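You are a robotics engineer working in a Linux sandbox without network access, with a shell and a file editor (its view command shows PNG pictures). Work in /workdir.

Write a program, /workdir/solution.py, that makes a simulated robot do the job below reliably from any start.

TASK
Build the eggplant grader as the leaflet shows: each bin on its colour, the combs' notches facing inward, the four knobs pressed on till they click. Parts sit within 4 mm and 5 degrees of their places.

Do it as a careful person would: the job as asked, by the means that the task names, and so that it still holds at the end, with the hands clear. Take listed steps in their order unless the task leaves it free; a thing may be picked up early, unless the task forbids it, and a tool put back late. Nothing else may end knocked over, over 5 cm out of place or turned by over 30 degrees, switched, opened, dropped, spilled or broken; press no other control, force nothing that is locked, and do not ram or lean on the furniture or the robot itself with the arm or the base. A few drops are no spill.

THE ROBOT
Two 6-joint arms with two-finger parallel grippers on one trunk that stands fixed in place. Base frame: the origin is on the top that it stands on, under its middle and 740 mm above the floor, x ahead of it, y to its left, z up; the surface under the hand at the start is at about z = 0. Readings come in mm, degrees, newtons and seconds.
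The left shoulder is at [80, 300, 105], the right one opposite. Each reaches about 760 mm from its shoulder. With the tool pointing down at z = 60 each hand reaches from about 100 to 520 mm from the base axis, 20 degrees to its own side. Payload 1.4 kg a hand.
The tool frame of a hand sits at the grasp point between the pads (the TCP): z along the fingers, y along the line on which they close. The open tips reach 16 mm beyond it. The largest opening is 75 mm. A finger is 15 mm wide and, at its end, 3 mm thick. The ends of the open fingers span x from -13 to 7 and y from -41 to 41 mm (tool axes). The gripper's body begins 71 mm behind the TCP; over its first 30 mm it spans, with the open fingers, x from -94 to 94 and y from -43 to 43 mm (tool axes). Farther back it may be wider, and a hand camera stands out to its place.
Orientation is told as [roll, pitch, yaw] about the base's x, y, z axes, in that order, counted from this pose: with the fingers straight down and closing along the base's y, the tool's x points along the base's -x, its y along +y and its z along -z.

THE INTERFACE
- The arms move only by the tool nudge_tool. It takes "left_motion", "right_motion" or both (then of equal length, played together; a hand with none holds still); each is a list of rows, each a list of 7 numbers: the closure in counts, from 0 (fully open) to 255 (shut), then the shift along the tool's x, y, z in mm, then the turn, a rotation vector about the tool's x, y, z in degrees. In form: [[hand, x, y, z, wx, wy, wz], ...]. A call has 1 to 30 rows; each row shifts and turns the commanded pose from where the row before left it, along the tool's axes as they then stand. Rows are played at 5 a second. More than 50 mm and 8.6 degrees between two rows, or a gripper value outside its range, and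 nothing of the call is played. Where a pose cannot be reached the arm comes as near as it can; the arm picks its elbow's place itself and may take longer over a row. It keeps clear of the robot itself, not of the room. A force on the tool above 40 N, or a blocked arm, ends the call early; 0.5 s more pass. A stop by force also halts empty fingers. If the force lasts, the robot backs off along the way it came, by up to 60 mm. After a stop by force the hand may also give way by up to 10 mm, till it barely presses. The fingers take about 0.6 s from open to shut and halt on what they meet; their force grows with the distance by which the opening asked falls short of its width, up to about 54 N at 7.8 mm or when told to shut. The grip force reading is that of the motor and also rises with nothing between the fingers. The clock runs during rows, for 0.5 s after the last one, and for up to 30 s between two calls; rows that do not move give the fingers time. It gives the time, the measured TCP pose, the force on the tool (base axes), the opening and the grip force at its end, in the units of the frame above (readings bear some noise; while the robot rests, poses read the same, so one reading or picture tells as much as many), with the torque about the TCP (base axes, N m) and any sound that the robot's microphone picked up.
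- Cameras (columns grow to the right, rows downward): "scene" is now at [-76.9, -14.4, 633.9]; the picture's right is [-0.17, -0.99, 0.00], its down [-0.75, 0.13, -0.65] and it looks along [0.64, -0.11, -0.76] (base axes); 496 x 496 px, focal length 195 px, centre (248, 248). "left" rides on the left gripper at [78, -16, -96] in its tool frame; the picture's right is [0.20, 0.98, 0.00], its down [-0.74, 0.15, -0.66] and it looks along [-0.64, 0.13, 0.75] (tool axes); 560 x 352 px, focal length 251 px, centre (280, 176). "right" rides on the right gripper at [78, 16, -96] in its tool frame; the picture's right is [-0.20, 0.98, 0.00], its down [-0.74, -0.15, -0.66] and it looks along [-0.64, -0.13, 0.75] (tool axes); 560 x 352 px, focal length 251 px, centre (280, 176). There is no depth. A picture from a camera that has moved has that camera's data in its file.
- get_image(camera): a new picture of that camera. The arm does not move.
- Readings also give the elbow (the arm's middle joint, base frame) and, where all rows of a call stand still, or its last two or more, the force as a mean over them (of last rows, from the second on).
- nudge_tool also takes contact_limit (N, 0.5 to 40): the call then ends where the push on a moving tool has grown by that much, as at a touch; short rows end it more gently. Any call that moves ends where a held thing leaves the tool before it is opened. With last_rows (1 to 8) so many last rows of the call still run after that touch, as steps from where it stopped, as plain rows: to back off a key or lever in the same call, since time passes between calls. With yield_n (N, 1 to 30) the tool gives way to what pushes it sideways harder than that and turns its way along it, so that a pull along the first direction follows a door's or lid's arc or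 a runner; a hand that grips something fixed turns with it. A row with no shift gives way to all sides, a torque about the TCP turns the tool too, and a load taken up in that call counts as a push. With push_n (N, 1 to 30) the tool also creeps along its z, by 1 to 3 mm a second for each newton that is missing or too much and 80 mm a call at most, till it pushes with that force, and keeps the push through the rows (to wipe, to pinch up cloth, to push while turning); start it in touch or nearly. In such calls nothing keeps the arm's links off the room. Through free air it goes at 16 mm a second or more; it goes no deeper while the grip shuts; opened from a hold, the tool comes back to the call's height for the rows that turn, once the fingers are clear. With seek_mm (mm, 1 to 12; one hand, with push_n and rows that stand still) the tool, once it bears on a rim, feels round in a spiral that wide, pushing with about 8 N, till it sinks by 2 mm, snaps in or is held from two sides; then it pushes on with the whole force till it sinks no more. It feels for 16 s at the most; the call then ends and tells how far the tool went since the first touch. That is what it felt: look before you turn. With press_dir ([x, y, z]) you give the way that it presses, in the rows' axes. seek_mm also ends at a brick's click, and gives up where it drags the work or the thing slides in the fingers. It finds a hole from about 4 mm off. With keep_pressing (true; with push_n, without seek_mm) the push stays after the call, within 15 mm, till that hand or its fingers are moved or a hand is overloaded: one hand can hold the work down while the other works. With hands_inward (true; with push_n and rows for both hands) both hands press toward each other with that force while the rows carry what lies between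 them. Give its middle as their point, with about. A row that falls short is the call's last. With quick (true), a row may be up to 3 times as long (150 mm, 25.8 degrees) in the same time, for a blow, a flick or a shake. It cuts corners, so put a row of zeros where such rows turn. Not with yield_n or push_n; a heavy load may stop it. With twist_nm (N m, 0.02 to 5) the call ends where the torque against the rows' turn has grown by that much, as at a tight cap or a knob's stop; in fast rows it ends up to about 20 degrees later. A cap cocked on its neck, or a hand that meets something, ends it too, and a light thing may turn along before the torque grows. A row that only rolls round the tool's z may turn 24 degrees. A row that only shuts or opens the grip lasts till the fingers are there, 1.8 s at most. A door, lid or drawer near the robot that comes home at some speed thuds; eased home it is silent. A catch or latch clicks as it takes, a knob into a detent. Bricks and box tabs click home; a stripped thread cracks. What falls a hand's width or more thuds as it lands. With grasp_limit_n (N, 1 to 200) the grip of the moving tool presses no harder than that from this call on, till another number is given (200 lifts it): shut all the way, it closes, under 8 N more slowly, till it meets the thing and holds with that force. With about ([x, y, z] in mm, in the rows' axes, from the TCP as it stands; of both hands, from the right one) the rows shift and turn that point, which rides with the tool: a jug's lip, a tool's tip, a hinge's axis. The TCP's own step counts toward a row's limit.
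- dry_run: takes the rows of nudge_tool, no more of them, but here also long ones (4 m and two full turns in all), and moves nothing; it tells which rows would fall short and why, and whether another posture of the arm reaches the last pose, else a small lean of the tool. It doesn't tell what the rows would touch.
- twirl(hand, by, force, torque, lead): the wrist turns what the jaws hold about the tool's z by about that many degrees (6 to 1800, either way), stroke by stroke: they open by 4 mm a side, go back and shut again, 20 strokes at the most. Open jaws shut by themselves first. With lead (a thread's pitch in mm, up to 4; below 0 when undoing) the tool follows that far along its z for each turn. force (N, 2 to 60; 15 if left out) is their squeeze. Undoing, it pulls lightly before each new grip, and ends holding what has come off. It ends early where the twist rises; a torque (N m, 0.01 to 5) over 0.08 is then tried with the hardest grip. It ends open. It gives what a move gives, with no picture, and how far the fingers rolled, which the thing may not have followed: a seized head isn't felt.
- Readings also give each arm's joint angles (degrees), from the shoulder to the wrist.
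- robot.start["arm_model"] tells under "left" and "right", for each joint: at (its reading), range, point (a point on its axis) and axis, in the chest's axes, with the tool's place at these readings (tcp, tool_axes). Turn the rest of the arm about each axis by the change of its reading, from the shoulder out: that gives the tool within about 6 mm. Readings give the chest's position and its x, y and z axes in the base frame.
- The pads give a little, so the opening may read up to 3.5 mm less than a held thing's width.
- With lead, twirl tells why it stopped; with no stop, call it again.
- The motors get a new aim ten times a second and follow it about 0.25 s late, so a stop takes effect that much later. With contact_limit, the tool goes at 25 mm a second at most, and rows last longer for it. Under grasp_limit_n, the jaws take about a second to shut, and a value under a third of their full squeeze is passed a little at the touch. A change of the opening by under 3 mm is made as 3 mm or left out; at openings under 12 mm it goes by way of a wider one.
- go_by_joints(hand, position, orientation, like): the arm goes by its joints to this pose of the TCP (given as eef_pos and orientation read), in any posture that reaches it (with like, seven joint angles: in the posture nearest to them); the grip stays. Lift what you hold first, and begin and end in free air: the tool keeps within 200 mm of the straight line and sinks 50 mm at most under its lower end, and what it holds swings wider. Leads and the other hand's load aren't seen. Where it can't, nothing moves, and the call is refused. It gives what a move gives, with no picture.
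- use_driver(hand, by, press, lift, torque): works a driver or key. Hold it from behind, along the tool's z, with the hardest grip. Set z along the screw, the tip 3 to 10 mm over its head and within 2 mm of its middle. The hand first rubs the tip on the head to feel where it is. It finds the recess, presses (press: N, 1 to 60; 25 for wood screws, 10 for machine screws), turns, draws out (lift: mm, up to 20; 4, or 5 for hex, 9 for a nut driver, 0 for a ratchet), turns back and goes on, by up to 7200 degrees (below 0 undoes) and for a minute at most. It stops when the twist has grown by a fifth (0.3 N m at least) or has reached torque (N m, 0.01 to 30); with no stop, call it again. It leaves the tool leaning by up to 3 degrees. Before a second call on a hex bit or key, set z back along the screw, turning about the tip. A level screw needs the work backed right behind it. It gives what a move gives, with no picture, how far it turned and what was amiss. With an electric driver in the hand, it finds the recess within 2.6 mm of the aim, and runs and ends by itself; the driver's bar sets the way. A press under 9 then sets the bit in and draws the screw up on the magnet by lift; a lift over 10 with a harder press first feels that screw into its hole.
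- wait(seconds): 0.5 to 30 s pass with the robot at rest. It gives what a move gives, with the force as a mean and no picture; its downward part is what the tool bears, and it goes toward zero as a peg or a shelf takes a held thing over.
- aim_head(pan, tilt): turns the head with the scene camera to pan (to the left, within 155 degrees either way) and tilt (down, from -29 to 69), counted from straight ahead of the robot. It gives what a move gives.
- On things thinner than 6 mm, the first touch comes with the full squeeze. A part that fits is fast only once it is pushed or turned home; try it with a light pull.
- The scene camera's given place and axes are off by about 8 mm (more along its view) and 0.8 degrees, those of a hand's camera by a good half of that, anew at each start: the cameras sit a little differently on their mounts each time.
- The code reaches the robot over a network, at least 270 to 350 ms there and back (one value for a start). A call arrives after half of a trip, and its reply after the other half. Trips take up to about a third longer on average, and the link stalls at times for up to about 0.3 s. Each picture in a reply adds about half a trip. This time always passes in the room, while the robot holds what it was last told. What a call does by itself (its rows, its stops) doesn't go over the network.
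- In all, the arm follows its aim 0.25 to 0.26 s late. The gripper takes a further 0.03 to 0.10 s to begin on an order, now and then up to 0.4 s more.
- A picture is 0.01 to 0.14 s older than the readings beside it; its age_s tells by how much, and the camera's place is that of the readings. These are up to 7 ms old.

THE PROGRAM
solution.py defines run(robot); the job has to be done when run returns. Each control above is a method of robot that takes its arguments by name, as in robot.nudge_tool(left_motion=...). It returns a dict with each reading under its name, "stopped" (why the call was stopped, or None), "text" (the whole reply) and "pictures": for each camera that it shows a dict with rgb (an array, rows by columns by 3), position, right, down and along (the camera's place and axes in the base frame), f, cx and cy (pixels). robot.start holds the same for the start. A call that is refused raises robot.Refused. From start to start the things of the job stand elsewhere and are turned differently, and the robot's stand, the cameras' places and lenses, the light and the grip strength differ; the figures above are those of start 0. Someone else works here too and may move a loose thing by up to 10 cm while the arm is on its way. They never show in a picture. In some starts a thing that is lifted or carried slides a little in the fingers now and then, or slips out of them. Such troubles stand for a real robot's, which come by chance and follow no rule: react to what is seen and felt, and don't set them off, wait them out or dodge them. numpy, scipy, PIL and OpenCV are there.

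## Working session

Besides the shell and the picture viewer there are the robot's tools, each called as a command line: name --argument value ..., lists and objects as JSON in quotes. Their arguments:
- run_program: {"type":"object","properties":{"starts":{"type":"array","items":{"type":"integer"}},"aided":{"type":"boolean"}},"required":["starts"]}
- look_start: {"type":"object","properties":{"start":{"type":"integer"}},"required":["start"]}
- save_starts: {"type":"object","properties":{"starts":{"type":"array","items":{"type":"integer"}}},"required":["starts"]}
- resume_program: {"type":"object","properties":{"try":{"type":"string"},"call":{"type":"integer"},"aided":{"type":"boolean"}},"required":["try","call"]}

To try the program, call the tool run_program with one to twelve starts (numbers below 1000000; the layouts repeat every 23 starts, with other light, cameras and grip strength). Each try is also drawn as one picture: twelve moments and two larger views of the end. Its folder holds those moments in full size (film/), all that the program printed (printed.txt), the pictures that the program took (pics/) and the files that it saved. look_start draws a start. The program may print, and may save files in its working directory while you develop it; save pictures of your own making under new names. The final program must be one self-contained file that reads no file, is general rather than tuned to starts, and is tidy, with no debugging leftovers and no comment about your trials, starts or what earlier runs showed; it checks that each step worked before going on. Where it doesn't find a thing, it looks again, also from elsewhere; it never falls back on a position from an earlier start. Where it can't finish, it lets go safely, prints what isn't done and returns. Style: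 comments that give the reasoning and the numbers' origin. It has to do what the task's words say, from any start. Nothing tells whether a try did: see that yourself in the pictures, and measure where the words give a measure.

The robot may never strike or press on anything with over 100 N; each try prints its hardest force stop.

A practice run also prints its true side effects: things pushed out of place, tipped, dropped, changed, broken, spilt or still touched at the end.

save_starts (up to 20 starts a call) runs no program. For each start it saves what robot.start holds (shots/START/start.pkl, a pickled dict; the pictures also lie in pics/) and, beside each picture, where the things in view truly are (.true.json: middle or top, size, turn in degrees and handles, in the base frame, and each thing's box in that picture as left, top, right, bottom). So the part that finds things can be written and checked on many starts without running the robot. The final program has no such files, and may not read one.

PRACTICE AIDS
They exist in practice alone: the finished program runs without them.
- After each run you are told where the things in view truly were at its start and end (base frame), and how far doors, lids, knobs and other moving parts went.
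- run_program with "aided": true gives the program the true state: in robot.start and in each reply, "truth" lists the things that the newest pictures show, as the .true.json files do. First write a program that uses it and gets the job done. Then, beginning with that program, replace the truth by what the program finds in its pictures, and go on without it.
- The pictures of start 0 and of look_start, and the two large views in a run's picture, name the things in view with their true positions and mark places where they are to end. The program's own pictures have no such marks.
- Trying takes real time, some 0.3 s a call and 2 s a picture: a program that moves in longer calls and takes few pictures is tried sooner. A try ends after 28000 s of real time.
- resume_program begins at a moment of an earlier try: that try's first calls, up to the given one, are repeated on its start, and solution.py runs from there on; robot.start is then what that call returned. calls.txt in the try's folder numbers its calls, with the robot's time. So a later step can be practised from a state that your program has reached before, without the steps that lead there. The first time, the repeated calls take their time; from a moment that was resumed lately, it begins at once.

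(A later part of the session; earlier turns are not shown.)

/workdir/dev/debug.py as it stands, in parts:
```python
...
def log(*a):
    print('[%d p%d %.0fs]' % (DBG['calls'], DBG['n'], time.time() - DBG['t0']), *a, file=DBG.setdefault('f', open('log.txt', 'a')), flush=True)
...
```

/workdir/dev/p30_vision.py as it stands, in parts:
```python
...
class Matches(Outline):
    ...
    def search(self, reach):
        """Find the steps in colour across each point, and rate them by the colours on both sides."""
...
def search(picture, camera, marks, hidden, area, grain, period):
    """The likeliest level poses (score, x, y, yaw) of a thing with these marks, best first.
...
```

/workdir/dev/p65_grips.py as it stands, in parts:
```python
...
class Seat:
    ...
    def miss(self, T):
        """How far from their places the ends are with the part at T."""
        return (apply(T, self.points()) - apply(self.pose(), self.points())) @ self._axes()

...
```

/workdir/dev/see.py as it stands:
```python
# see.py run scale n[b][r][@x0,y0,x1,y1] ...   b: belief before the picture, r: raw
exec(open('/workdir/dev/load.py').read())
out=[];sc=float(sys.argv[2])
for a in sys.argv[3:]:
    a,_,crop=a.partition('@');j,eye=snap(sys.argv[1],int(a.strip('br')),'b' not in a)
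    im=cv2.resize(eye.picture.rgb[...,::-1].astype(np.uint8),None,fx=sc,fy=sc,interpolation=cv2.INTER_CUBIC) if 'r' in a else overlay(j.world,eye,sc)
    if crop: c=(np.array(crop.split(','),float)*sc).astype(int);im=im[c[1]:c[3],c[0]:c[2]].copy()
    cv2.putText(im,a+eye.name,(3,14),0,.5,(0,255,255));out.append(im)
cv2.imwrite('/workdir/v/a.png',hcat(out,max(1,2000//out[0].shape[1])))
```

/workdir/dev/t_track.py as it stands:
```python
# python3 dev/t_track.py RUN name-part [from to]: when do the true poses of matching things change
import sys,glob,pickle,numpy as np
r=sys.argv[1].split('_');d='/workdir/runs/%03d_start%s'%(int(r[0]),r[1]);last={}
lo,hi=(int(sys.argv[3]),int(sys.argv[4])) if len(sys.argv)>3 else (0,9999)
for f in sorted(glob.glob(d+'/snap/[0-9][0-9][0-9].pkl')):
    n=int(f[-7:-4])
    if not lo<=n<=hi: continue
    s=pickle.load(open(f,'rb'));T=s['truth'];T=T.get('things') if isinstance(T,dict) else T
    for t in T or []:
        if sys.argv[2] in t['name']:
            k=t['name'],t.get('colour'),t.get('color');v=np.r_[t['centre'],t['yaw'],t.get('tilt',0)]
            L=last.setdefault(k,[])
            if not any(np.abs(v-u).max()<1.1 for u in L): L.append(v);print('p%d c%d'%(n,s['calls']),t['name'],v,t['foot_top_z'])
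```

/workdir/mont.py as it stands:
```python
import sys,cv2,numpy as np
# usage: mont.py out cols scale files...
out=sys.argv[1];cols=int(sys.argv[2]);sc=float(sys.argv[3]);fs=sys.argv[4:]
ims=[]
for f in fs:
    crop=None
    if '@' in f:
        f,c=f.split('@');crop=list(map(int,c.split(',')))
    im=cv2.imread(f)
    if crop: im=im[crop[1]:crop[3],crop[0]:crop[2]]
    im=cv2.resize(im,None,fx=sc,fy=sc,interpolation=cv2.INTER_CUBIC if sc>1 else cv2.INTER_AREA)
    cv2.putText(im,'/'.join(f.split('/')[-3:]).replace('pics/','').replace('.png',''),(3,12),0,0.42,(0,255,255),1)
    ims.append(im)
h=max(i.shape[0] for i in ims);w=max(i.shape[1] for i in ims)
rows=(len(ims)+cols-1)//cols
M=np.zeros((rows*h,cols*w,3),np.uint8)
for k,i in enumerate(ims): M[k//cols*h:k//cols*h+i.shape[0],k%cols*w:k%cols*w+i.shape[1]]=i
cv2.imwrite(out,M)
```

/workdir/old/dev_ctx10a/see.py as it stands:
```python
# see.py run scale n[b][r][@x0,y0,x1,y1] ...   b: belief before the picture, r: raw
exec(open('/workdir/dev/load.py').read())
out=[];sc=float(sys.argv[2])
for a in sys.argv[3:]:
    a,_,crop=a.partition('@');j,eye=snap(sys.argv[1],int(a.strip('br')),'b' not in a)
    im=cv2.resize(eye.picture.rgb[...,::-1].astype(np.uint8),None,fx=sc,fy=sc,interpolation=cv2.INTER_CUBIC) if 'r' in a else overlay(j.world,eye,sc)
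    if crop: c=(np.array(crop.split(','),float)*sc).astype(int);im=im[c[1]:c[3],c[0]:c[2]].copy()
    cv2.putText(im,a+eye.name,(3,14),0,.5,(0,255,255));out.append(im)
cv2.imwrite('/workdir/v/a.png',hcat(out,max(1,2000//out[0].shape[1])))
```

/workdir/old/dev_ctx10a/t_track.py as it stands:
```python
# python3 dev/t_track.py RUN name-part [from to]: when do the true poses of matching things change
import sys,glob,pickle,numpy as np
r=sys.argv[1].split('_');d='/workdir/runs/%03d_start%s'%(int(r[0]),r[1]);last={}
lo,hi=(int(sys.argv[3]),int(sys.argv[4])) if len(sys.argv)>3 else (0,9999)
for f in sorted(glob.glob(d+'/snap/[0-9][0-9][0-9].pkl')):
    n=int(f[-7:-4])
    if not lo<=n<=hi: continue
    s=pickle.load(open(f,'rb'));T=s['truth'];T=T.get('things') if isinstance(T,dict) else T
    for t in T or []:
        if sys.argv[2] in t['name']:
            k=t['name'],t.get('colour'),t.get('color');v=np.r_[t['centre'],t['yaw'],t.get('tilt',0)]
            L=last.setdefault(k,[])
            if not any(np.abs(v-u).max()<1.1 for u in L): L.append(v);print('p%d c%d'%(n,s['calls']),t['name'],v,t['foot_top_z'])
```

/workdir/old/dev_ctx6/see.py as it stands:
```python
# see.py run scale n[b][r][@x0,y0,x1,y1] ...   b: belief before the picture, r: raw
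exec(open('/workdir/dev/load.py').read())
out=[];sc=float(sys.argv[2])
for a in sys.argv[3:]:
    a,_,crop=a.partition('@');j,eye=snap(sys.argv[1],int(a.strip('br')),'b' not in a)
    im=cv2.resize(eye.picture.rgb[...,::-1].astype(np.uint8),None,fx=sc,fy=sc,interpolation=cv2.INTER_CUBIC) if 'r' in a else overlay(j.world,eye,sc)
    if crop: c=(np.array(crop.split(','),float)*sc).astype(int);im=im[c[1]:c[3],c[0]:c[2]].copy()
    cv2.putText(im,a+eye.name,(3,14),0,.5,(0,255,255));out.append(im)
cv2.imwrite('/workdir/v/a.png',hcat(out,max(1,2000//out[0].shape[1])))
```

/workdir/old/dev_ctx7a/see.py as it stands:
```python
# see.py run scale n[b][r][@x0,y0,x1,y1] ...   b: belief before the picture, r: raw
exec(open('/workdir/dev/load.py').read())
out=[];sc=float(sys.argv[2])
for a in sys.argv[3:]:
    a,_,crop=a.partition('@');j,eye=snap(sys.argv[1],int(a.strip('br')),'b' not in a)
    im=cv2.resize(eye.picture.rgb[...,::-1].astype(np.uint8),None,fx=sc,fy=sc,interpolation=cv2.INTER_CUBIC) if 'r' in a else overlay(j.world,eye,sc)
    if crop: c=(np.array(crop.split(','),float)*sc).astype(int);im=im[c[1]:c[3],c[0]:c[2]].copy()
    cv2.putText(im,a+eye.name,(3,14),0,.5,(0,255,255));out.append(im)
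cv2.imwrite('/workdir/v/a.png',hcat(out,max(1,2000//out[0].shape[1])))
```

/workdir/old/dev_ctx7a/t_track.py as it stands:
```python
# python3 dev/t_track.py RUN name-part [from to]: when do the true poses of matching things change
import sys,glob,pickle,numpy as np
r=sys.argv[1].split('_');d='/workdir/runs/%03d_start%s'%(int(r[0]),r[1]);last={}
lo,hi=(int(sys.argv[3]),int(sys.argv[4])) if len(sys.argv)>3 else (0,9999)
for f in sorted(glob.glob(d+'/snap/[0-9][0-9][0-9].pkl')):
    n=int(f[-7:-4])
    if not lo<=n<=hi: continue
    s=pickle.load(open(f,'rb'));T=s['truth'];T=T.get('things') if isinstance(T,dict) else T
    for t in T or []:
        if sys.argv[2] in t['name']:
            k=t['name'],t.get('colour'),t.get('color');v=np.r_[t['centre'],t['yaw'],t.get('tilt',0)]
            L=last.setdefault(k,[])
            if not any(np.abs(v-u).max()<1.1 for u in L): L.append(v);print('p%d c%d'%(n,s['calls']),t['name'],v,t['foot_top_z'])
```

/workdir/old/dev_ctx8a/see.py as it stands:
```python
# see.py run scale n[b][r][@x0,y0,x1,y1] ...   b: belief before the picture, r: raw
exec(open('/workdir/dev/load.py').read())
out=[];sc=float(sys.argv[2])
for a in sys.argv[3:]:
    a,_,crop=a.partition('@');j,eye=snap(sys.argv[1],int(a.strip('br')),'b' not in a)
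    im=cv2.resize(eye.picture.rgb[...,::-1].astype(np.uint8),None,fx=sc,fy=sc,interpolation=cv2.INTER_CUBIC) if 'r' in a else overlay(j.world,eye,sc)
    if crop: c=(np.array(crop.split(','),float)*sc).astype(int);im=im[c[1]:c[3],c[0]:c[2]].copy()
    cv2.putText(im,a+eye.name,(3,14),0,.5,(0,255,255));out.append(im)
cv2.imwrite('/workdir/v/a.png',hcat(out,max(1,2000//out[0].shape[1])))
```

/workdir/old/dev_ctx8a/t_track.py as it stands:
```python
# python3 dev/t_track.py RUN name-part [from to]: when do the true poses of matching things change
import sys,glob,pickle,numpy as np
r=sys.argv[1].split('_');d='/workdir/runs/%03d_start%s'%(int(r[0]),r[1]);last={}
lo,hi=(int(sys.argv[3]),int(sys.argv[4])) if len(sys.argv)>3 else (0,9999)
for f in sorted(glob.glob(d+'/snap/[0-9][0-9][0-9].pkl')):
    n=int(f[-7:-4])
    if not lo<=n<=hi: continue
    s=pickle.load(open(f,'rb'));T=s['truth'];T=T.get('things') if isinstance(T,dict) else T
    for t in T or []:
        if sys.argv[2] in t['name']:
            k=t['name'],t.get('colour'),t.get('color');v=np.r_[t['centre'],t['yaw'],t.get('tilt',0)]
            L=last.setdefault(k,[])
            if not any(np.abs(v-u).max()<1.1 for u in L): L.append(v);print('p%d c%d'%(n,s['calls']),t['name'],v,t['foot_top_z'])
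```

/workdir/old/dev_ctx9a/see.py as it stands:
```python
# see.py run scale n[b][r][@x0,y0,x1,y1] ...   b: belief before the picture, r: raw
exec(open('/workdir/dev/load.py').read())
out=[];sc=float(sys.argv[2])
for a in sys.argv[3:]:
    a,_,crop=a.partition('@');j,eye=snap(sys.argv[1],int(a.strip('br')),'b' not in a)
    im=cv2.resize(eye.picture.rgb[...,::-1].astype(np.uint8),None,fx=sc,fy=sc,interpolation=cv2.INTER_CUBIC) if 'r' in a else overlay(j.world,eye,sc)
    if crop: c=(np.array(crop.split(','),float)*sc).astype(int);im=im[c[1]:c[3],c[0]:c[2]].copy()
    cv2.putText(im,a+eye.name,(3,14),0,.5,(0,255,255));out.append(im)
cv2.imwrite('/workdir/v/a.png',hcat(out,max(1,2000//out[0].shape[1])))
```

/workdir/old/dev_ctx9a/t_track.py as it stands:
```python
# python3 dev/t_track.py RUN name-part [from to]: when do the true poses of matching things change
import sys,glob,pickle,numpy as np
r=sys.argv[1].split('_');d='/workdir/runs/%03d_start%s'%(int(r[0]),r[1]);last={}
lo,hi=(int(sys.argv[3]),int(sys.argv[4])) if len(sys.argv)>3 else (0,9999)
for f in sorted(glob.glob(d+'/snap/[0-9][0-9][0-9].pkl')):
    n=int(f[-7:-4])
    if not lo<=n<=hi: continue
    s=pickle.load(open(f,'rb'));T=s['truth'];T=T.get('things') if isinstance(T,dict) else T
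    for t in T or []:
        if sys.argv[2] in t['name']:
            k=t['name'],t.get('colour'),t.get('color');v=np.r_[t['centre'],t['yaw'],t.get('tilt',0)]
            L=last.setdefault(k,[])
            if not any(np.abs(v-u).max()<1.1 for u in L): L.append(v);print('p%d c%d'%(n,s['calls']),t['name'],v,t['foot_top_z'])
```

```bash
cd /workdir && grep -nE "INSTALL|MISHAP|DROP|LOCATED|AGAINST|CALL| move " runs/029_start64/log.txt | sed -n '/INSTALL keeper/,$p' | sed -E 's/^[0-9]+://; s/ +/ /g; s/\[ /[/g; s/ \]/]/g; s/ [0-9]+s\]/]/' | cut -c1-150 | head -44; python3 dev/t_track.py 29_64 "tall comb" 150 400
```

```text
[474 p157] INSTALL keeper bar [263.3 292.2 -0.] -> [356. 33.2 117.1]
[474 p157] move left cost 3.9 direct lean 23 grasp [0. -45. 10.] lean 23
[631 p178] AGAINST right keeper bar TRUE [-136. 1. 139.] z[121.0, 156.0] tilt 6 | est-true [-2.3 -1.4 -0.7] z 122.0 154.6
[631 p178] AGAINST left keeper bar TRUE [-136. 1. 139.] z[121.0, 156.0] tilt 6 | est-true [-2.3 -1.4 -0.7] z 122.0 154.6
[643 p182] LOCATED keeper bar TRUE [-132. 0. 139.] z[121.0, 156.0] tilt 6 | est-true [-1.3 1.3 0.2] z 122.1 156.2
[643 p182] INSTALL keeper bar [356. 26.8 132.3] -> [355.2 31. 117.6]
[643 p182] move left cost 2.1 direct lean 32 grasp [0. 0. 8.5] lean 38
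[883 p246] INSTALL keeper bar [108.4 155.7 0.3] -> [349.8 -246. 92.3]
[883 p246] move right cost 3.6 direct lean 23 grasp [0. -45. 10.] lean 22
[897 p249] DROP keeper bar travel 0.49 [205.6 110.1 142.5]
[897 p249] MISHAP dropped the keeper bar (travel 0.49)
[908 p253] LOCATED keeper bar TRUE [-220. -175. 12.] z[0.0, 23.0] tilt 3 | est-true [-0.1 0.3 -1.7] z 0.2 20.4
[908 p253] INSTALL keeper bar [181.9 117.3 4.] -> [349.4 -246. 92.3]
[908 p253] move right cost 1.6 direct lean 17 grasp [0. 0. 8.5] lean 15
[1022 p295] INSTALL knob [131.9 -129.2 0.2] -> [258.5 19.4 149.2]
[1022 p295] move right cost 1.9 direct lean 23 grasp [0. 0. 10.5] lean 26
[1063 p304] CALL nudge_tool None heard: snap
[1069 p306] INSTALL knob [415. -382.5 -0.1] -> [254.2 -248.1 106.3]
[1069 p306] move right cost 1.7 direct lean 22 grasp [0. 0. 10.5] lean 23
[1099 p315] CALL nudge_tool None heard: snap
[1105 p317] INSTALL knob [125.5 -196.8 -0.] -> [442.7 -250.5 106.2]
[1105 p317] move right cost 3.3 direct lean 15 grasp [0. 0. 9.] lean 15
[1113 p319] CALL nudge_tool None right hand out of reach, approached as far as the arm can: row 2 (row 2: the arm would meet the robot's body; short b
[1114 p319] MISHAP the hand does not get to the knob
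[1114 p319] INSTALL knob [590.8 -442.3 -0.1] -> [448.3 25.9 149.4]
[1114 p319] move right cost 2.4 direct lean 30 grasp [0. 0. 10.5] lean 33
[1175 p339] CALL nudge_tool stopped in row 5 (right hand): the arm was blocked; the commanded pose is now the measured one stops so far: 1 | stopped i
[1176 p339] MISHAP the knob does not click
[1203 p347] LOCATED knob 
[1203 p347] INSTALL knob [167.1 38.6 1.2] -> [443.2 -249. 106.1]
[1203 p347] move right cost 1.4 direct lean 22 grasp [0. 0. 9.] lean 22
[1244 p357] CALL nudge_tool None heard: snap | stops so far: 1
[1250 p359] INSTALL knob [125.5 -197. 0.] -> [450.8 30. 149.5]
[1250 p359] move left cost 4.1 direct lean 38 grasp [0. 0. 10.5] lean 38
[1284 p368] CALL nudge_tool stopped in row 4 (left hand): the arm was blocked (hand on something outside); the commanded pose is now the measured one 
[1285 p368] MISHAP the knob does not click
[1311 p376] LOCATED knob TRUE [-205. 121. 9.] z[0.0, 19.0] tilt 0 | est-true [-0.8 0.1 -0.1] z -0.2 18.0
[1311 p376] INSTALL knob [477.3 97.1 -0.1] -> [450.9 29.9 149.5]
[1311 p376] move left cost 2.4 direct lean 38 grasp [0. 0. 10.5] lean 38
[1348 p385] MISHAP the knob does not click
[1373 p393] LOCATED knob TRUE [-208. 127. 9.] z[0.0, 19.0] tilt 0 | est-true [-1.4 2.7 0.4] z 0.2 18.7
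[1373 p393] INSTALL knob [485.8 100.8 0.4] -> [450.6 29.9 149.5]
[1373 p393] move left cost 2.3 direct lean 37 grasp [0. 0. 10.5] lean 38
[1403 p402] CALL nudge_tool None left hand out of reach, approached as far as the arm can: row 2 (row 2: the arm would meet the other arm; short by 20
p150 c454 tall comb [355.  37.  76. -90.   0.] [12.0, 141.0]
p179 c636 tall comb [355.  35.  76. -90.   1.] [12.0, 141.0]
p185 c653 tall comb [349.  35. 102. -87.   2.] [34.0, 171.0]
p186 c655 tall comb [352.  36.  96. -87.   3.] [31.0, 161.0]
p191 c668 tall comb [352.  35.  95. -87.   5.] [30.0, 161.0]
p194 c677 tall comb [352.  33.  95. -87.   6.] [30.0, 160.0]
p228 c822 tall comb [353.  35.  95. -86.   7.] [30.0, 161.0]
p277 c976 tall comb [353.  37.  96. -87.   6.] [30.0, 161.0]
p305 c1067 tall comb [354.  35.  95. -87.   9.] [30.0, 161.0]
p340 c1181 tall comb [355.  42.  96. -97.  13.] [32.0, 160.0]
p344 c1196 tall comb [356.  41.  96. -94.  13.] [32.0, 160.0]
p357 c1237 tall comb [354.  41.  96. -94.  12.] [32.0, 161.0]
p358 c1248 tall comb [318.  38.  96. -94.  16.] [32.0, 160.0]
p369 c1289 tall comb [264.  65.  51. -94.  44.] [-1.0, 103.0]
p386 c1351 tall comb [233.  83.  41. -95.  57.] [-1.0, 83.0]
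```

```bash
cd /workdir && awk -F'[][ ]' '$2>=484 && $2<=660' runs/029_start64/log.txt | sed -E 's/ +/ /g; s/\[ /[/g; s/ \]/]/g; s/ [0-9]+s\]/]/; s/True //' | grep -vE "look|route" | awk '/ go /{n++; last=$0; next} {if(n) print "   (" n " go) " last; n=0; print}' | cut -c1-140 | head -90
```

```text
   (2 go) [485 p159] go left err [-1.5 0.1 0.8 -0. 0.1 0.1] F [-1.9 0.7 3.9] w 34.5
[486 p159] held width 15.2 [1.1 -0.3 0.6 0.1 0.3 -0.2]
   (1 go) [487 p159] go left err [-0.6 0.1 -2.1 -0. -0.1 -0.] F [0.5 0.3 -1.1] w 15.2
[488 p160] TRUE [-395. -98. 35.] z[28.0, 42.0] tilt 0 | est-true [-1.9 -0.5 -2.4] z 22.5 42.7
[491 p161] TRUE [-137. -2. 166.] z[156.0, 177.0] tilt 2 | est-true [-1.4 1. -2.6] z 156.2 170.5
[493 p162] TRUE [-136. -2. 166.] z[156.0, 177.0] tilt 2 | est-true [-2.5 0.2 -0.8] z 156.5 173.8
   (1 go) [494 p162] go left err [1.1 -1.9 1.5 -0.1 -0.3 0.1] F [1. -1.1 0.4] w 15.0
[495 p163] TRUE [-136. 0. 162.] z[151.0, 173.0] tilt 3 | est-true [-1.1 0.5 -1.7] z 147.0 173.7
[496 p164] TRUE [-136. 0. 162.] z[151.0, 173.0] tilt 3 | est-true [-1.7 0.5 -1.5] z 147.2 173.8
   (6 go) [502 p164] go left err [0.3 -0.4 0.6 -0.2 0.1 -0.] F [-0.7 -0.1 -0.7] w 15.0
[503 p165] TRUE [-136. -2. 156.] z[145.0, 166.0] tilt 3 | est-true [-2. 0.4 -1.8] z 142.5 166.0
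   (6 go) [509 p165] go left err [0.5 -0.5 0.4 -0.1 -0.1 -0.1] F [0.9 0.2 -0.4] w 15.0
[510 p166] TRUE [-136. 0. 156.] z[145.0, 167.0] tilt 3 | est-true [-3. -0.1 -2.2] z 141.3 166.3
[510 p166] hover 0 aim [0. 0. 25.] is [0.1 0.7 24.9 0.4 0.5 34.2]
   (1 go) [511 p166] go left err [0.8 -0.4 4.8 -0.2 -0.6 -0.1] F [1.2 -1.3 1.4] w 15.0
[512 p167] TRUE [-137. 0. 152.] z[140.0, 164.0] tilt 3 | est-true [-2.5 0.5 -2.1] z 135.8 163.9
[512 p167] ENDS IN 1 [-0.4 1.4 19.5 -0.1 1. 31.6]
   (14 go) [526 p167] go left err [-0.5 0. 0.3 -0.2 0.1 -0.] F [-0.1 -0.2 3.] w 15.0
[526 p167] hover 1 aim [0. 0. 25.] is [0. -0.5 16.6 0.1 -0.7 25.2]
   (1 go) [527 p167] go left err [-0.5 -0.7 6.2 -0.6 -0.5 -0.2] F [1.2 -0.6 8.] w 15.0
[528 p168] TRUE [-136. -2. 148.] z[140.0, 155.0] tilt 3 | est-true [-2.7 0.7 -2.7] z 136.1 154.5
[528 p168] ENDS IN 1 [-0.2 -0.9 19.3 0.8 -1. 22.6]
   (14 go) [542 p168] go left err [-0.8 -0.2 0.6 -0.3 -0.1 -0.1] F [0.9 -1. 2.7] w 15.2
[542 p168] hover 1 aim [-0.2 0.2 25.] is [0.1 -0.8 16.3 0.1 -1. 25.7]
   (1 go) [543 p168] go left err [-0.4 -0.2 5.9 -0.7 -0.5 -0.2] F [-0.5 1.2 4.5] w 15.2
[544 p169] TRUE [-136. -2. 148.] z[140.0, 155.0] tilt 2 | est-true [-2.9 0.8 -3.] z 135.7 154.3
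[544 p169] ENDS IN 1 [-0.3 -0.7 18.9 0.1 -0.8 22.4]
   (13 go) [557 p169] go left err [0.1 0.2 -0.6 0.1 0. -0.] F [0.8 -0.4 2.3] w 15.2
[558 p170] TRUE [-136. -1. 148.] z[140.0, 155.0] tilt 2 | est-true [-2.7 -0. -3.1] z 134.0 155.8
[558 p170] hover 1 aim [-0.2 0.5 25.] is [0.2 -0.4 17.4 0.2 -0.5 23.7]
   (1 go) [559 p170] go left err [0. -0.5 6.4 -0.7 -0.5 -0.2] F [0.5 -1. 4.3] w 15.2
[560 p171] TRUE [-136. -1. 148.] z[140.0, 155.0] tilt 2 | est-true [-2.6 0.4 -2.7] z 136.0 154.6
[560 p171] ENDS IN 1 [0. -0.2 19.2 0.6 -0.2 22.7]
   (11 go) [571 p171] go left err [0.4 0.3 -0. -0.1 -0.1 -0.1] F [-0.5 -0.1 1.5] w 15.2
[572 p172] TRUE [-136. -1. 148.] z[140.0, 156.0] tilt 2 | est-true [-3.1 0.3 -2.8] z 133.7 156.6
   (2 go) [574 p172] go left err [-0. -0.1 1.2 -0.2 -0. 0.] F [0.7 -0.8 2.8] w 15.2
[574 p172] hover 1 aim [-0.5 0.5 25.] is [0.3 0. 17.1 -0.3 -0.2 26.2]
   (1 go) [575 p172] go left err [0.5 -0.3 5.7 -0.6 -0.8 -0.1] F [-1.5 1.3 6.4] w 15.2
[576 p173] TRUE [-136. -1. 148.] z[140.0, 155.0] tilt 2 | est-true [-3. 0.8 -3.1] z 136.0 153.9
[576 p173] ENDS IN 1 [-0.2 0.1 19.1 -0.2 0.1 22.]
   (14 go) [590 p173] go left err [0.4 -1.4 -0.3 -0.2 -0.1 -0.2] F [-1.3 1.4 -0.7] w 15.2
[590 p173] hover 1 aim [-0.2 1. 25.] is [1. 0.5 15.5 1.4 0.3 24.8]
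   (1 go) [591 p173] go left err [1.2 -1.2 6. -0.5 -1. -0.2] F [0.4 0.9 3.9] w 15.2
[592 p174] TRUE [-135. 0. 148.] z[140.0, 155.0] tilt 2 | est-true [-2.8 0.5 -2.8] z 136.3 154.1
[592 p174] ENDS IN 1 [0.7 0.8 19.3 1.4 0.8 22.2]
   (14 go) [606 p174] go left err [0.2 0.6 -0.7 0.2 0.3 -0.1] F [-0.3 0.5 1.1] w 15.2
[606 p174] hover 1 aim [-0.8 0.8 25.] is [-0.9 0.1 16.1 -1.3 -0.1 24.]
   (1 go) [607 p174] go left err [0.2 0.4 4.8 -0.1 -0.4 0.] F [0.6 0.1 4.7] w 15.2
[608 p175] TRUE [-137. 0. 147.] z[139.0, 155.0] tilt 2 | est-true [-2.6 -0.4 -2.9] z 135.4 152.8
[608 p175] ENDS IN 1 [-0.5 -0. 18.5 -1.3 -0. 20.9]
   (14 go) [622 p175] go left err [-0.2 -0.3 0. 0.1 0. -0.] F [0.5 -0.6 2.4] w 15.2
[622 p175] hover 1 aim [-0.2 1.2 25.] is [0.2 -0.2 16. 0.1 -0.5 24.9]
   (1 go) [623 p175] go left err [0.6 0.5 4.4 -0.3 -0.4 0.2] F [0. 0.6 3.9] w 15.2
[624 p176] TRUE [-136. 0. 147.] z[138.0, 155.0] tilt 2 | est-true [-3.1 -0.2 -3.1] z 135.6 152.2
[624 p176] ENDS IN 2 [-0.1 0.1 18.7 -1. 0.1 20.3]
   (4 go) [629 p176] go left err [0.7 3. -7. 1.1 0.3 0.5] F [0.2 0.8 -0.5] w 24.2
[630 p177] TRUE [-136. 1. 139.] z[121.0, 156.0] tilt 6 | est-true [-2.8 3.7 -1.8] z 120.9 153.6
[631 p178] TRUE [-136. 1. 139.] z[121.0, 156.0] tilt 6 | est-true [-2.3 -1.4 -0.7] z 122.0 154.6
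[631 p178] AGAINST right keeper bar TRUE [-136. 1. 139.] z[121.0, 156.0] tilt 6 | est-true [-2.3 -1.4 -0.7] z 122.0 154.6
[631 p178] AGAINST left keeper bar TRUE [-136. 1. 139.] z[121.0, 156.0] tilt 6 | est-true [-2.3 -1.4 -0.7] z 122.0 154.6
   (1 go) [632 p178] go left err [0.1 0.5 -6.5 0.3 0.3 0.1] F [-1. 0.2 0.] w 24.2
[632 p178] SITS [False]
[632 p178] locate keeper bar [354.6 31.4 131.5]
[638 p180] guess 0.71 [102 72] [356. 27. 139.2] yaw -89 up [-0.4 -1.1 9.9]
[641 p181] TRUE [-132. 0. 139.] z[121.0, 156.0] tilt 6 | est-true [-1.1 -0.1 1.5] z 123.5 157.5
[641 p181] guess 0.78 [102 72 108] [356. 27. 139.2] yaw -89 up [-0.4 -1.1 9.9]
[643 p182] TRUE [-132. 0. 139.] z[121.0, 156.0] tilt 6 | est-true [-1.3 1.3 0.2] z 122.1 156.2
[643 p182] guess 0.74 [102 72 108 75] [356. 27. 139.1] yaw -89 up [-0.4 -1. 9.9]
[643 p182] TRUE [-132. 0. 139.] z[121.0, 156.0] tilt 6 | est-true [-1.3 1.3 0.2] z 122.1 156.2
[643 p182] LOCATED keeper bar TRUE [-132. 0. 139.] z[121.0, 156.0] tilt 6 | est-true [-1.3 1.3 0.2] z 122.1 156.2
[643 p182] INSTALL keeper bar [356. 26.8 132.3] -> [355.2 31. 117.6]
[643 p182] move left cost 2.1 direct lean 32 grasp [0. 0. 8.5] lean 38
[646 p183] TRUE [-132. 0. 139.] z[121.0, 156.0] tilt 6 | est-true [-1.2 1.4 0.1] z 122.0 156.2
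   (1 go) [647 p183] go left err [-0.6 -1.1 0.8 -0. 0.1 -0.1] F [-0.1 -0.2 1.1] w 34.1
[648 p184] TRUE [-132. 0. 139.] z[121.0, 156.0] tilt 6 | est-true [-1.1 1. 0.2] z 122.1 156.3
   (2 go) [650 p184] go left err [0.6 0.1 -0. 0.2 -0.1 0.1] F [1. 0.3 0.] w 34.1
[651 p184] held width 15.2 [0.3 -0. -0.8 0.2 0.1 -0.1]
   (1 go) [652 p184] go left err [-3.9 3.8 -13.3 2. 2.2 -0.] F [-1. 1.4 -5.1] w 15.2
[653 p185] TRUE [-137. -3. 165.] z[144.0, 186.0] tilt 8 | est-true [-0.7 -0.3 0.7] z 144.3 187.2
[655 p186] TRUE [-139. -2. 167.] z[159.0, 175.0] tilt 1 | est-true [-0.7 -0.1 0.] z 158.8 175.3
[657 p187] TRUE [-138. -2. 167.] z[159.0, 175.0] tilt 1 | est-true [-0.5 0.2 -0.4] z 158.8 174.5
   (1 go) [658 p187] go left err [1. -0.6 -1. 0.2 -0.1 -0.] F [0.7 0. -0.5] w 15.2
[659 p188] TRUE [-137. -3. 177.] z[166.0, 187.0] tilt 3 | est-true [-1.4 1.2 -0.2] z 166.6 187.0
[660 p189] TRUE [-137. -3. 177.] z[166.0, 187.0] tilt 3 | est-true [-1.2 0.8 -0.6] z 166.2 186.7
```

```bash
cd /workdir && python3 dev/see.py 29_64 1.2 161 164 163 168
```

```text
(no output)
```

View /workdir/v/a.png

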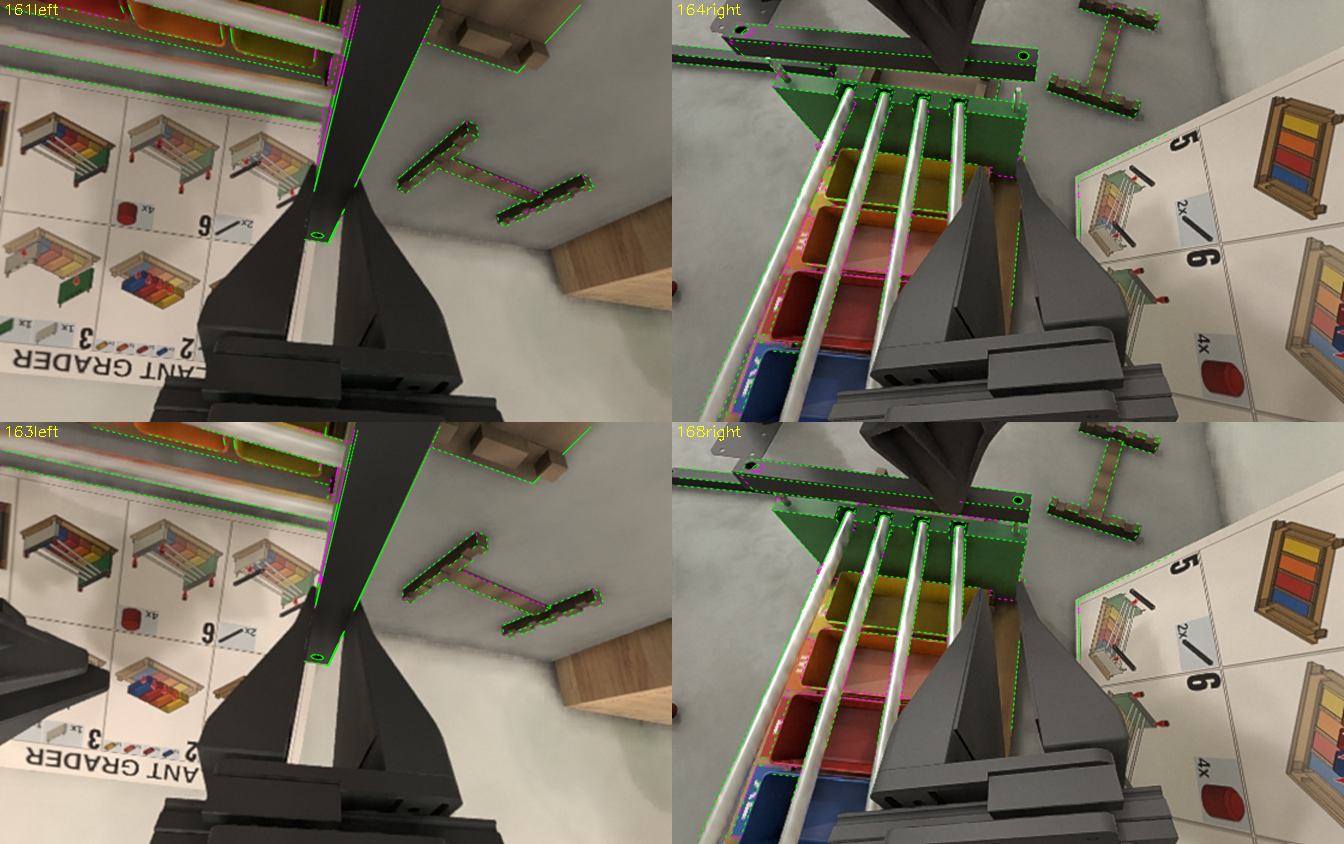

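```bash
cd /workdir && cat > dev/t_touch.py <<'EOF'
import re,glob,sys,numpy as np
F=lambda s:[float(v) for v in s.split()]
rows=[]
for d in sorted(sum([glob.glob('/workdir/runs/%03d_start*'%int(r)) for r in sys.argv[1:]],[])):
    kind=None;stage=0;n=0
    for l in open(d+'/log.txt'):
        if 'INSTALL' in l: kind=l.split('INSTALL')[1].split('[')[0].strip();seatz=F(l.split('[')[-1].split(']')[0])[2];stage=0;n=0;via=False
        elif ' move ' in l: via='via' in l
        elif ' go ' in l: m=re.search(r'err \[(.*?)\] F \[(.*?)\]',l);err=F(m[1]);Fz=F(m[2])[2];true=None
        elif 'TRUE' in l and 'look' not in l and kind:
            m=re.search(r'TRUE \[(.*?)\] z\[(.*?), (.*?)\] tilt (\d+) \| est-true \[(.*?)\]',l);true=(F(m[1]),float(m[2]),float(m[3]),F(m[5]))
        elif 'ENDS IN' in l:
            m=re.search(r'ENDS IN (\d) \[(.*?)\]',l);k=int(m[1]);miss=F(m[2])
            if true and not via and n<12: rows.append((d[-10:],l[1:l.index(' ')],kind.split()[-1],stage,k,err[2],miss[2],true[1]-seatz,true[3],np.hypot(*err[:2])))
            stage=min(k,1);n+=1
for kind,depth in (('bar',23),('comb',20),('knob',9.5),('bin',5)):
    R=[r for r in rows if r[2]==kind and r[3]==0]
    rim=[r for r in R if r[7]>depth-2.2];inn=[r for r in R if r[7]<=depth-2.2]
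    q=lambda R,i:np.percentile([r[i] for r in R],[0,5,25,50,75,95,100]).round(1) if R else ''
    print(kind,'IN  n=%d lag'%len(inn),q(inn,5),'believed out',sum(r[4]==0 for r in inn));print(kind,'RIM n=%d lag'%len(rim),q(rim,5),'believed in',sum(r[4]>0 for r in rim))
    E=np.array([r[8] for r in R]);print('   est-true mean',E.mean(0).round(1),'sd',E.std(0).round(1),'max',np.abs(E).max(0))
    print('   false in:',[(r[0][-2:],r[1],r[5],r[6],round(r[7],1)) for r in rim if r[4]>0][:10])
EOF
python3 dev/t_touch.py 26 29
```

```text
Traceback (most recent call last):
  File "/workdir/dev/t_touch.py", line 9, in <module>
    elif ' go ' in l: m=re.search(r'err \[(.*?)\] F \[(.*?)\]',l);err=F(m[1]);Fz=F(m[2])[2];true=None
                                                                        ~^^^
TypeError: 'NoneType' object is not subscriptable
```

```bash
cd /workdir && sed -i "s/elif ' go ' in l:/elif ' err \[' in l:/" dev/t_touch.py && python3 dev/t_touch.py 26 29
```

```text
bar IN  n=35 lag [-1.8 -1.1 -0.3  0.2  0.6  2.   2.3] believed out 0
bar RIM n=26 lag [1.9 3.1 4.2 4.7 6.1 7.  7.9] believed in 2
   est-true mean [-0.7 -0.1 -0.1] sd [1.2 0.8 0.6] max [3.  1.9 2.4]
   false in: [('64', '512', 4.8, 19.5, 22.9), ('64', '752', 1.9, 18.9, 35.4)]
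comb IN  n=48 lag [-2.7 -1.5 -0.5 -0.1  0.3  1.3  2. ] believed out 0
comb RIM n=0 lag  believed in 0
   est-true mean [-0.2 -0.2  0.3] sd [0.7 0.8 0.5] max [1.7 2.  1.7]
   false in: []
knob IN  n=92 lag [-1.9 -1.2 -0.3  0.4  1.9  9.1  9.6] believed out 19
knob RIM n=476 lag [6.  6.5 7.1 7.4 7.8 8.3 9.2] believed in 0
   est-true mean [-0.4  0.1  1.2] sd [1.1 0.9 0.7] max [4.1 3.3 4.1]
   false in: []
bin IN  n=100 lag [-0.7 -0.3  0.1  0.4  0.9  1.4  2. ] believed out 0
bin RIM n=3 lag [1.2 1.3 1.8 2.4 2.8 3.  3.1] believed in 1
   est-true mean [-0.3 -0.1  0.1] sd [0.6 0.7 0.5] max [2.7 1.8 1.4]
   false in: [('58', '204', 1.2, 1.8, 3.3)]
```

```bash
cd /workdir && python3 - <<'EOF'
import sys
sys.argv=['','26','29']
src=open('dev/t_touch.py').read().replace("true[3],np.hypot(*err[:2])))","true[3],true[2]-seatz,miss))").split("for kind,depth")[0]
exec(src)
R=[r for r in rows if r[2]=='bar' and r[3]==1]
print('keeper stage 1: (start, call, believed ends, lag, believed second, true second)')
print([(r[0][-2:],r[4],r[5],r[10][5],round(r[9]-14,0)) for r in R if r[0][-2:]!='64'])
for kind in ('rod','comb'):
  for st in (0,1):
    for k in (0,1,2):
        R=[r[5] for r in rows if r[2]==kind and r[3]==st and r[4]==k]
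        if R: print(kind,'stage',st,'believed',k,len(R),np.percentile(R,[0,5,25,50,75,95,100]).round(1))
R=[r for r in rows if r[2]=='knob' and r[0][-2:] not in ('46','48','49','52','57','64')]
for k in (0,1): print('knob believed',k,len([r for r in R if r[4]==k]),np.percentile([r[5] for r in R if r[4]==k],[0,5,25,50,75,95,100]).round(1))
E=np.array([r[8] for r in R]);print('   est-true mean',E.mean(0).round(1),'sd',E.std(0).round(1),'max',np.abs(E).max(0))
EOF
```

```text
keeper stage 1: (start, call, believed ends, lag, believed second, true second)
[('10', 1, 4.1, 22.7, 24.0), ('10', 2, 0.4, 18.7, 20.0), ('10', 1, 1.2, 27.5, 28.0), ('10', 2, -0.4, 16.6, 17.0), ('12', 2, -1.4, 16.0, 16.0), ('12', 1, 0.3, 26.0, 26.0), ('12', 2, 0.7, 17.9, 18.0), ('13', 2, -0.1, 16.4, 17.0), ('13', 1, 2.1, 28.3, 28.0), ('13', 2, -0.2, 17.5, 17.0), ('14', 2, -2.3, 14.2, 14.0), ('14', 1, 0.2, 26.3, 27.0), ('14', 1, 2.6, 20.7, 21.0), ('14', 1, 3.9, 22.5, 23.0), ('14', 1, 4.1, 22.2, 23.0), ('14', 1, 3.8, 22.2, 23.0), ('14', 1, 3.7, 22.1, 23.0), ('14', 1, 3.7, 22.3, 23.0), ('14', 1, 3.7, 22.2, 23.0), ('14', 1, 3.6, 22.2, 23.0), ('14', 1, 0.6, 26.8, 27.0), ('14', 2, 0.4, 17.6, 18.0), ('16', 2, -0.4, 16.7, 17.0), ('16', 1, 1.2, 27.3, 27.0), ('16', 2, 1.2, 18.9, 18.0), ('17', 2, -0.4, 17.2, 19.0), ('17', 1, 0.3, 25.9, 28.0), ('17', 2, 0.4, 17.6, 19.0), ('18', 2, 0.6, 18.1, 19.0), ('18', 1, 6.7, 23.0, 24.0), ('18', 2, 0.2, 17.0, 18.0), ('19', 2, -0.3, 16.9, 18.0), ('19', 0, 4.6, 30.6, 31.0), ('19', 2, 1.0, 18.6, 19.0), ('21', 2, -0.1, 17.3, 17.0), ('21', 1, 0.1, 25.8, 25.0), ('21', 2, -0.7, 16.6, 16.0), ('46', 2, -0.2, 16.8, 16.0), ('46', 2, 1.1, 19.1, 20.0), ('48', 2, 0.3, 16.5, 17.0), ('48', 2, 0.3, 17.5, 18.0), ('49', 2, -1.2, 16.2, 16.0), ('49', 2, -1.8, 15.3, 16.0), ('51', 2, -0.3, 17.7, 18.0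), ('51', 2, 0.0, 17.2, 18.0), ('52', 2, 0.4, 17.3, 17.0), ('52', 1, 4.2, 22.8, 23.0), ('52', 1, 3.9, 22.8, 23.0), ('52', 1, 3.9, 22.7, 23.0), ('52', 1, 3.8, 22.7, 23.0), ('52', 1, 4.0, 22.8, 23.0), ('52', 1, 3.9, 22.8, 23.0), ('52', 1, 4.1, 22.8, 23.0), ('52', 1, 3.7, 22.7, 23.0), ('52', 1, 0.6, 26.7, 27.0), ('52', 1, 3.4, 22.1, 23.0), ('52', 1, 3.2, 22.1, 23.0), ('52', 2, 0.0, 17.7, 18.0), ('55', 2, -1.0, 17.1, 18.0), ('55', 1, -0.6, 25.2, 26.0), ('55', 2, -0.2, 17.4, 18.0), ('56', 2, 0.4, 19.0, 20.0), ('56', 2, 0.1, 17.5, 16.0), ('57', 2, -2.7, 14.0, 14.0), ('57', 2, 0.9, 18.2, 18.0), ('58', 2, 0.7, 17.7, 19.0), ('58', 2, 0.3, 17.3, 17.0), ('61', 2, -2.7, 15.2, 15.0), ('61', 2, 0.9, 18.5, 20.0), ('67', 2, 1.3, 18.0, 20.0), ('67', 2, 0.3, 17.8, 18.0)]
rod stage 0 believed 0 11 [-0.3  0.4  1.7  2.3  3.1  4.6  4.9]
rod stage 0 believed 1 91 [-3.5 -2.1 -0.3  0.4  1.2  2.4  3.1]
rod stage 1 believed 0 1 [2.8 2.8 2.8 2.8 2.8 2.8 2.8]
rod stage 1 believed 1 19 [0.  2.6 3.2 3.3 5.2 6.  6.1]
rod stage 1 believed 2 90 [-1.7 -1.3  0.3  1.3  2.4  4.3  5.8]
comb stage 0 believed 1 48 [-2.7 -1.5 -0.5 -0.1  0.3  1.3  2. ]
comb stage 1 believed 2 48 [-2.4 -1.7 -0.5  0.1  0.9  2.   5.8]
knob believed 0 11 [6.  6.  6.2 6.5 7.  7.6 7.6]
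knob believed 1 47 [-1.2 -1.  -0.3  0.2  1.   1.9  2.8]
   est-true mean [ 0.  -0.1  0.4] sd [1.1 0.9 0.6] max [2.3 3.3 1.8]
```

```bash
cd /workdir && cat > kl.sh <<'EOF'
#!/bin/bash
# kl.sh RUN START from-call lines : outline of the log
awk -F'[][ ]' -v c=$3 '$2>=c' /workdir/runs/$(printf %03d $1)_start$2/log.txt | grep -E "INSTALL|MISHAP|DROP|LOCATED|AGAINST|CALL| move |guess|held width${5:+|$5}" | sed -E 's/ +/ /g; s/\[ /[/g; s/ \]/]/g; s/ [0-9]+s\]/]/; s/ \| est-true.*//' | cut -c1-130 | head -$4
EOF
chmod +x kl.sh; ./kl.sh 29 46 890 14; python3 dev/t_track.py 29_46 knob 288 330 | head -8;  echo; ./kl.sh 29 48 697 26; python3 dev/t_track.py 29_48 knob 228 260 | head -14
```

```text
[892 p288] DROP knob travel 0.15 [487.2 -234.4 92.7]
[892 p288] MISHAP dropped the knob (travel 0.15)
[900 p290] guess 0.58 [62 60] [526.2 -288.8 7.1] yaw -82 up [10. 0.1 0.1]
[902 p291] guess 0.60 [62 61 62] [526.1 -288.8 8.2] yaw -135 up [10. 0.1 0.]
[904 p292] guess 0.61 [62 61 62 63] [526. -288.7 8.3] yaw -134 up [10. 0. 0.]
[904 p292] LOCATED knob 
[904 p292] INSTALL knob [531.2 -294.6 8.2] -> [428.3 24.4 132.3]
[904 p292] move right cost 9.3 via [388.4 -432.3] lean 22 grasp [3. 0. 9.] lean 35
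[914 p294] held width 17.7 [2.5 -2.2 0.4 0.6 0.5 -0.3]
[1054 p328] MISHAP the knob does not go into its place
[1055 p328] MISHAP no room to put the knob down
[1056 p328] MISHAP no room to put the knob down
[1057 p328] CALL nudge_tool None right hand out of reach, approached as far as the arm can: row 4 (row 4: joint 4 at its end (1 is
[1057 p328] MISHAP no room to put the knob down
p288 c891 push knob [ 436. -253.  116. -159.    0.] [106.0, 125.0]
p288 c891 push knob [ 240. -563.    9.  131.    0.] [0.0, 19.0]
p288 c891 push knob [ 248. -254.  116.  -40.    0.] [106.0, 125.0]

[698 p227] DROP knob travel 0.67 [276.8 -461. 102.1]
[698 p227] MISHAP dropped the knob (travel 0.67)
[703 p229] guess 0.42 [46 42] [324.1 -548.9 9.5] yaw -154 up [10. 0.3 -0.1]
[705 p230] guess 0.47 [45 42 57] [324.9 -548.9 9.7] yaw -71 up [10. 0. 0.]
[707 p231] guess 0.50 [47 41 54 60] [324.5 -549.3 9.7] yaw -71 up [10. 0. 0.]
[707 p231] LOCATED knob TRUE [444.6 50.1 9.] z[-4.0, 22.0] tilt 88
[707 p231] INSTALL knob [330.3 -556.3 10.3] -> [414.9 32.2 131.5]
[707 p231] move right cost 1.0 via [246.2 -382.5] lean 43 grasp [0. 0. 9.] lean 32
[717 p233] held width 17.8 [1.5 1.8 -0.6 -0.1 0.3 0.2]
[719 p234] MISHAP no free way for the right arm
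[739 p240] guess 0.66 [65 72] [381. -432.3 14.4] yaw 134 up [0. 0. 10.]
[741 p241] guess 0.67 [65 71 74] [380.6 -432.3 13.4] yaw 129 up [0. 0. 10.]
[744 p242] guess 0.68 [64 70 75 73] [380.7 -432.4 12.7] yaw 134 up [0. -0. 10.]
[744 p242] LOCATED knob 
[744 p242] INSTALL knob [380.9 -431.7 3.8] -> [205. -231.9 106.5]
[744 p242] move right cost 2.2 direct lean 23 grasp [0. 0. 9.] lean 22
[752 p244] held width 17.9 [-0.3 0.4 0.2 -0.2 0.2 -0.1]
[974 p314] MISHAP the knob does not go into its place
[1001 p320] guess 0.69 [75 65] [133.2 -167.3 13.] yaw -175 up [-0. -0. 10.]
[1003 p321] guess 0.67 [74 65 67] [133.2 -167.3 12.3] yaw 173 up [-0. -0. 10.]
[1005 p322] guess 0.67 [74 65 67 69] [133.2 -167.3 12.3] yaw 173 up [-0. -0. 10.]
[1005 p322] LOCATED knob 
[1005 p322] INSTALL knob [133.3 -166.7 3.6] -> [226.7 46.6 131.9]
[1005 p322] move left cost 2.5 direct lean 29 grasp [0. 0. 9.] lean 30
[1018 p324] held width 18.0 [1. -0.8 -0.3 0.2 0.2 0.]
[1236 p396] MISHAP the knob does not go into its place
p228 c701 push knob [ 332. -545.    9. -139.   88.] [-4.0, 22.0]
p228 c701 push knob [ 397. -243.  116. -173.    0.] [106.0, 125.0]
p230 c705 push knob [ 465. -348.    9.  174.    0.] [0.0, 19.0]
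p234 c719 push knob [ 331. -546.   38. -136.   88.] [25.0, 51.0]
p235 c723 push knob [ 392. -459.   56.  -54.    2.] [46.0, 65.0]
p236 c725 push knob [ 395. -458.   41.  -54.    2.] [31.0, 50.0]
p237 c728 push knob [ 395. -457.   31.  -54.    3.] [22.0, 41.0]
p245 c754 push knob [ 387. -428.   37.   82.  179.] [28.0, 47.0]
p246 c756 push knob [ 469.   12.    9. -124.    0.] [0.0, 19.0]
p246 c756 push knob [ 211. -230.  138. -176.  180.] [129.0, 148.0]
p248 c760 push knob [ 210. -231.  131. -176.  179.] [122.0, 141.0]
p250 c763 push knob [ 209. -230.  125. -176.  179.] [115.0, 134.0]
p256 c790 push knob [ 209. -232.  125. -176.  180.] [115.0, 134.0]
p258 c797 push knob [ 211. -229.  125. -175.  180.] [115.0, 134.0]
```

```bash
cd /workdir && python3 dev/see.py 29_48 1.2 231 233 235 242 && cp v/a.png v/b.png && python3 dev/see.py 29_46 1.2 291 294 296 299 && python3 mont.py v/c.png 1 0.75 v/b.png v/a.png; awk -F'[][ ]' '$2>=914 && $2<=940' runs/029_start46/log.txt | sed -E 's/ +/ /g; s/\[ /[/g; s/ \]/]/g; s/ [0-9]+s\]/]/; s/True //' | cut -c1-130 | head -24; grep -n "def knob_shape" -A14 dev/p25_parts.py
```

```text
[914 p294] held width 17.7 [2.5 -2.2 0.4 0.6 0.5 -0.3]
[915 p294] go right err [1.7 1.3 -2.4 0. -0.5 0.1] F [-0.3 -0.5 0.4] w 17.7
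[916 p295] look right leaflet base whiteco knob 
[916 p295] route right 2 [392.1 -423.6 53.2]
[919 p296] look right base knob 
[920 p296] go right err [2.3 1.2 -1.1 -0.1 -1.3 0.2] F [-0.3 0. 0.7] w 17.7
[921 p297] look right base knob 
[922 p297] go right err [1. 0.9 1.6 -0.3 -0. -0.] F [-1.2 -0.2 1.1] w 17.7
[923 p297] go right err [1. -0.1 1.9 -0.2 -0.1 -0.] F [0.6 0.5 1.9] w 17.7
[924 p297] go right err [1. 0. 1.8 -0.2 -0.1 -0.] F [1.4 -1. 2.1] w 17.7
[925 p297] go right err [0.9 -0.5 1.8 -0.2 -0.1 -0.1] F [1.2 0.8 3.1] w 17.7
[926 p297] go right err [0.9 -0.4 1.7 -0.2 -0.1 -0.] F [1.5 0.7 2.] w 17.7
[927 p297] go right err [0.9 -0.3 1.6 -0.1 -0.1 0.3] F [0. 0.8 2.5] w 17.7
[927 p297] hover 0 aim [0. 0. 2.] is [0.2 -0.9 3.6]
[928 p297] go right err [0.6 -0.1 2.8 -0.7 -0.2 0.5] F [1.8 0.1 3.7] w 17.7
[929 p298] look right base knob 
[929 p298] ENDS IN 0 [-1.7 -0.5 3.5]
[930 p298] go right err [0.1 -0.6 1.2 -0.6 -0.1 0.4] F [0.4 0. 2.7] w 17.7
[930 p298] hover 0 aim [0. 0. 2.] is [-0.6 -0.5 3.2]
[931 p298] go right err [0.1 -0.6 2.6 -0.6 -0.1 0.4] F [-1. 0.4 3.] w 17.7
[932 p299] look right base knob 
[932 p299] ENDS IN 0 [-2. -0.4 3.4]
[933 p299] go right err [0.1 -0.4 1.1 -0.6 -0.1 0.4] F [-0.8 0.1 0.8] w 17.7
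[933 p299] hover 0 aim [0. 0. 2.] is [-0.5 -0.4 3.1]
225:def knob_shape():
226-    shape = Shape()
227-    shape.post(0, 0, (0, KNOB_SHOULDER), KNOB_RADIUS, "red")
228-    shape.solid(np.r_[ring((0, 0, KNOB_SHOULDER), KNOB_RADIUS), ring((0, 0, KNOB_HEIGHT), 7)], "red")
229-    for z in (0, KNOB_SHOULDER):
230-        shape.line(ring((0, 0, z), 1.02 * KNOB_RADIUS, 12), closed=True)
231-    shape.holes.append((0, 0, 0))
232-    shape.marks = [("red", (5, 13), 3 * p, 16 * p) for p in ring((0, 0, 0), 1, 8)]
233-    return shape
234-
235-
236-def leaflet_shape():
237-    """A sheet of 420 x 300 on a wedge of 60 degrees; the origin is the middle of its lower edge."""
238-    def at(y, up):
239-        return np.array([0.5 * up, y, 0.866 * up])
```

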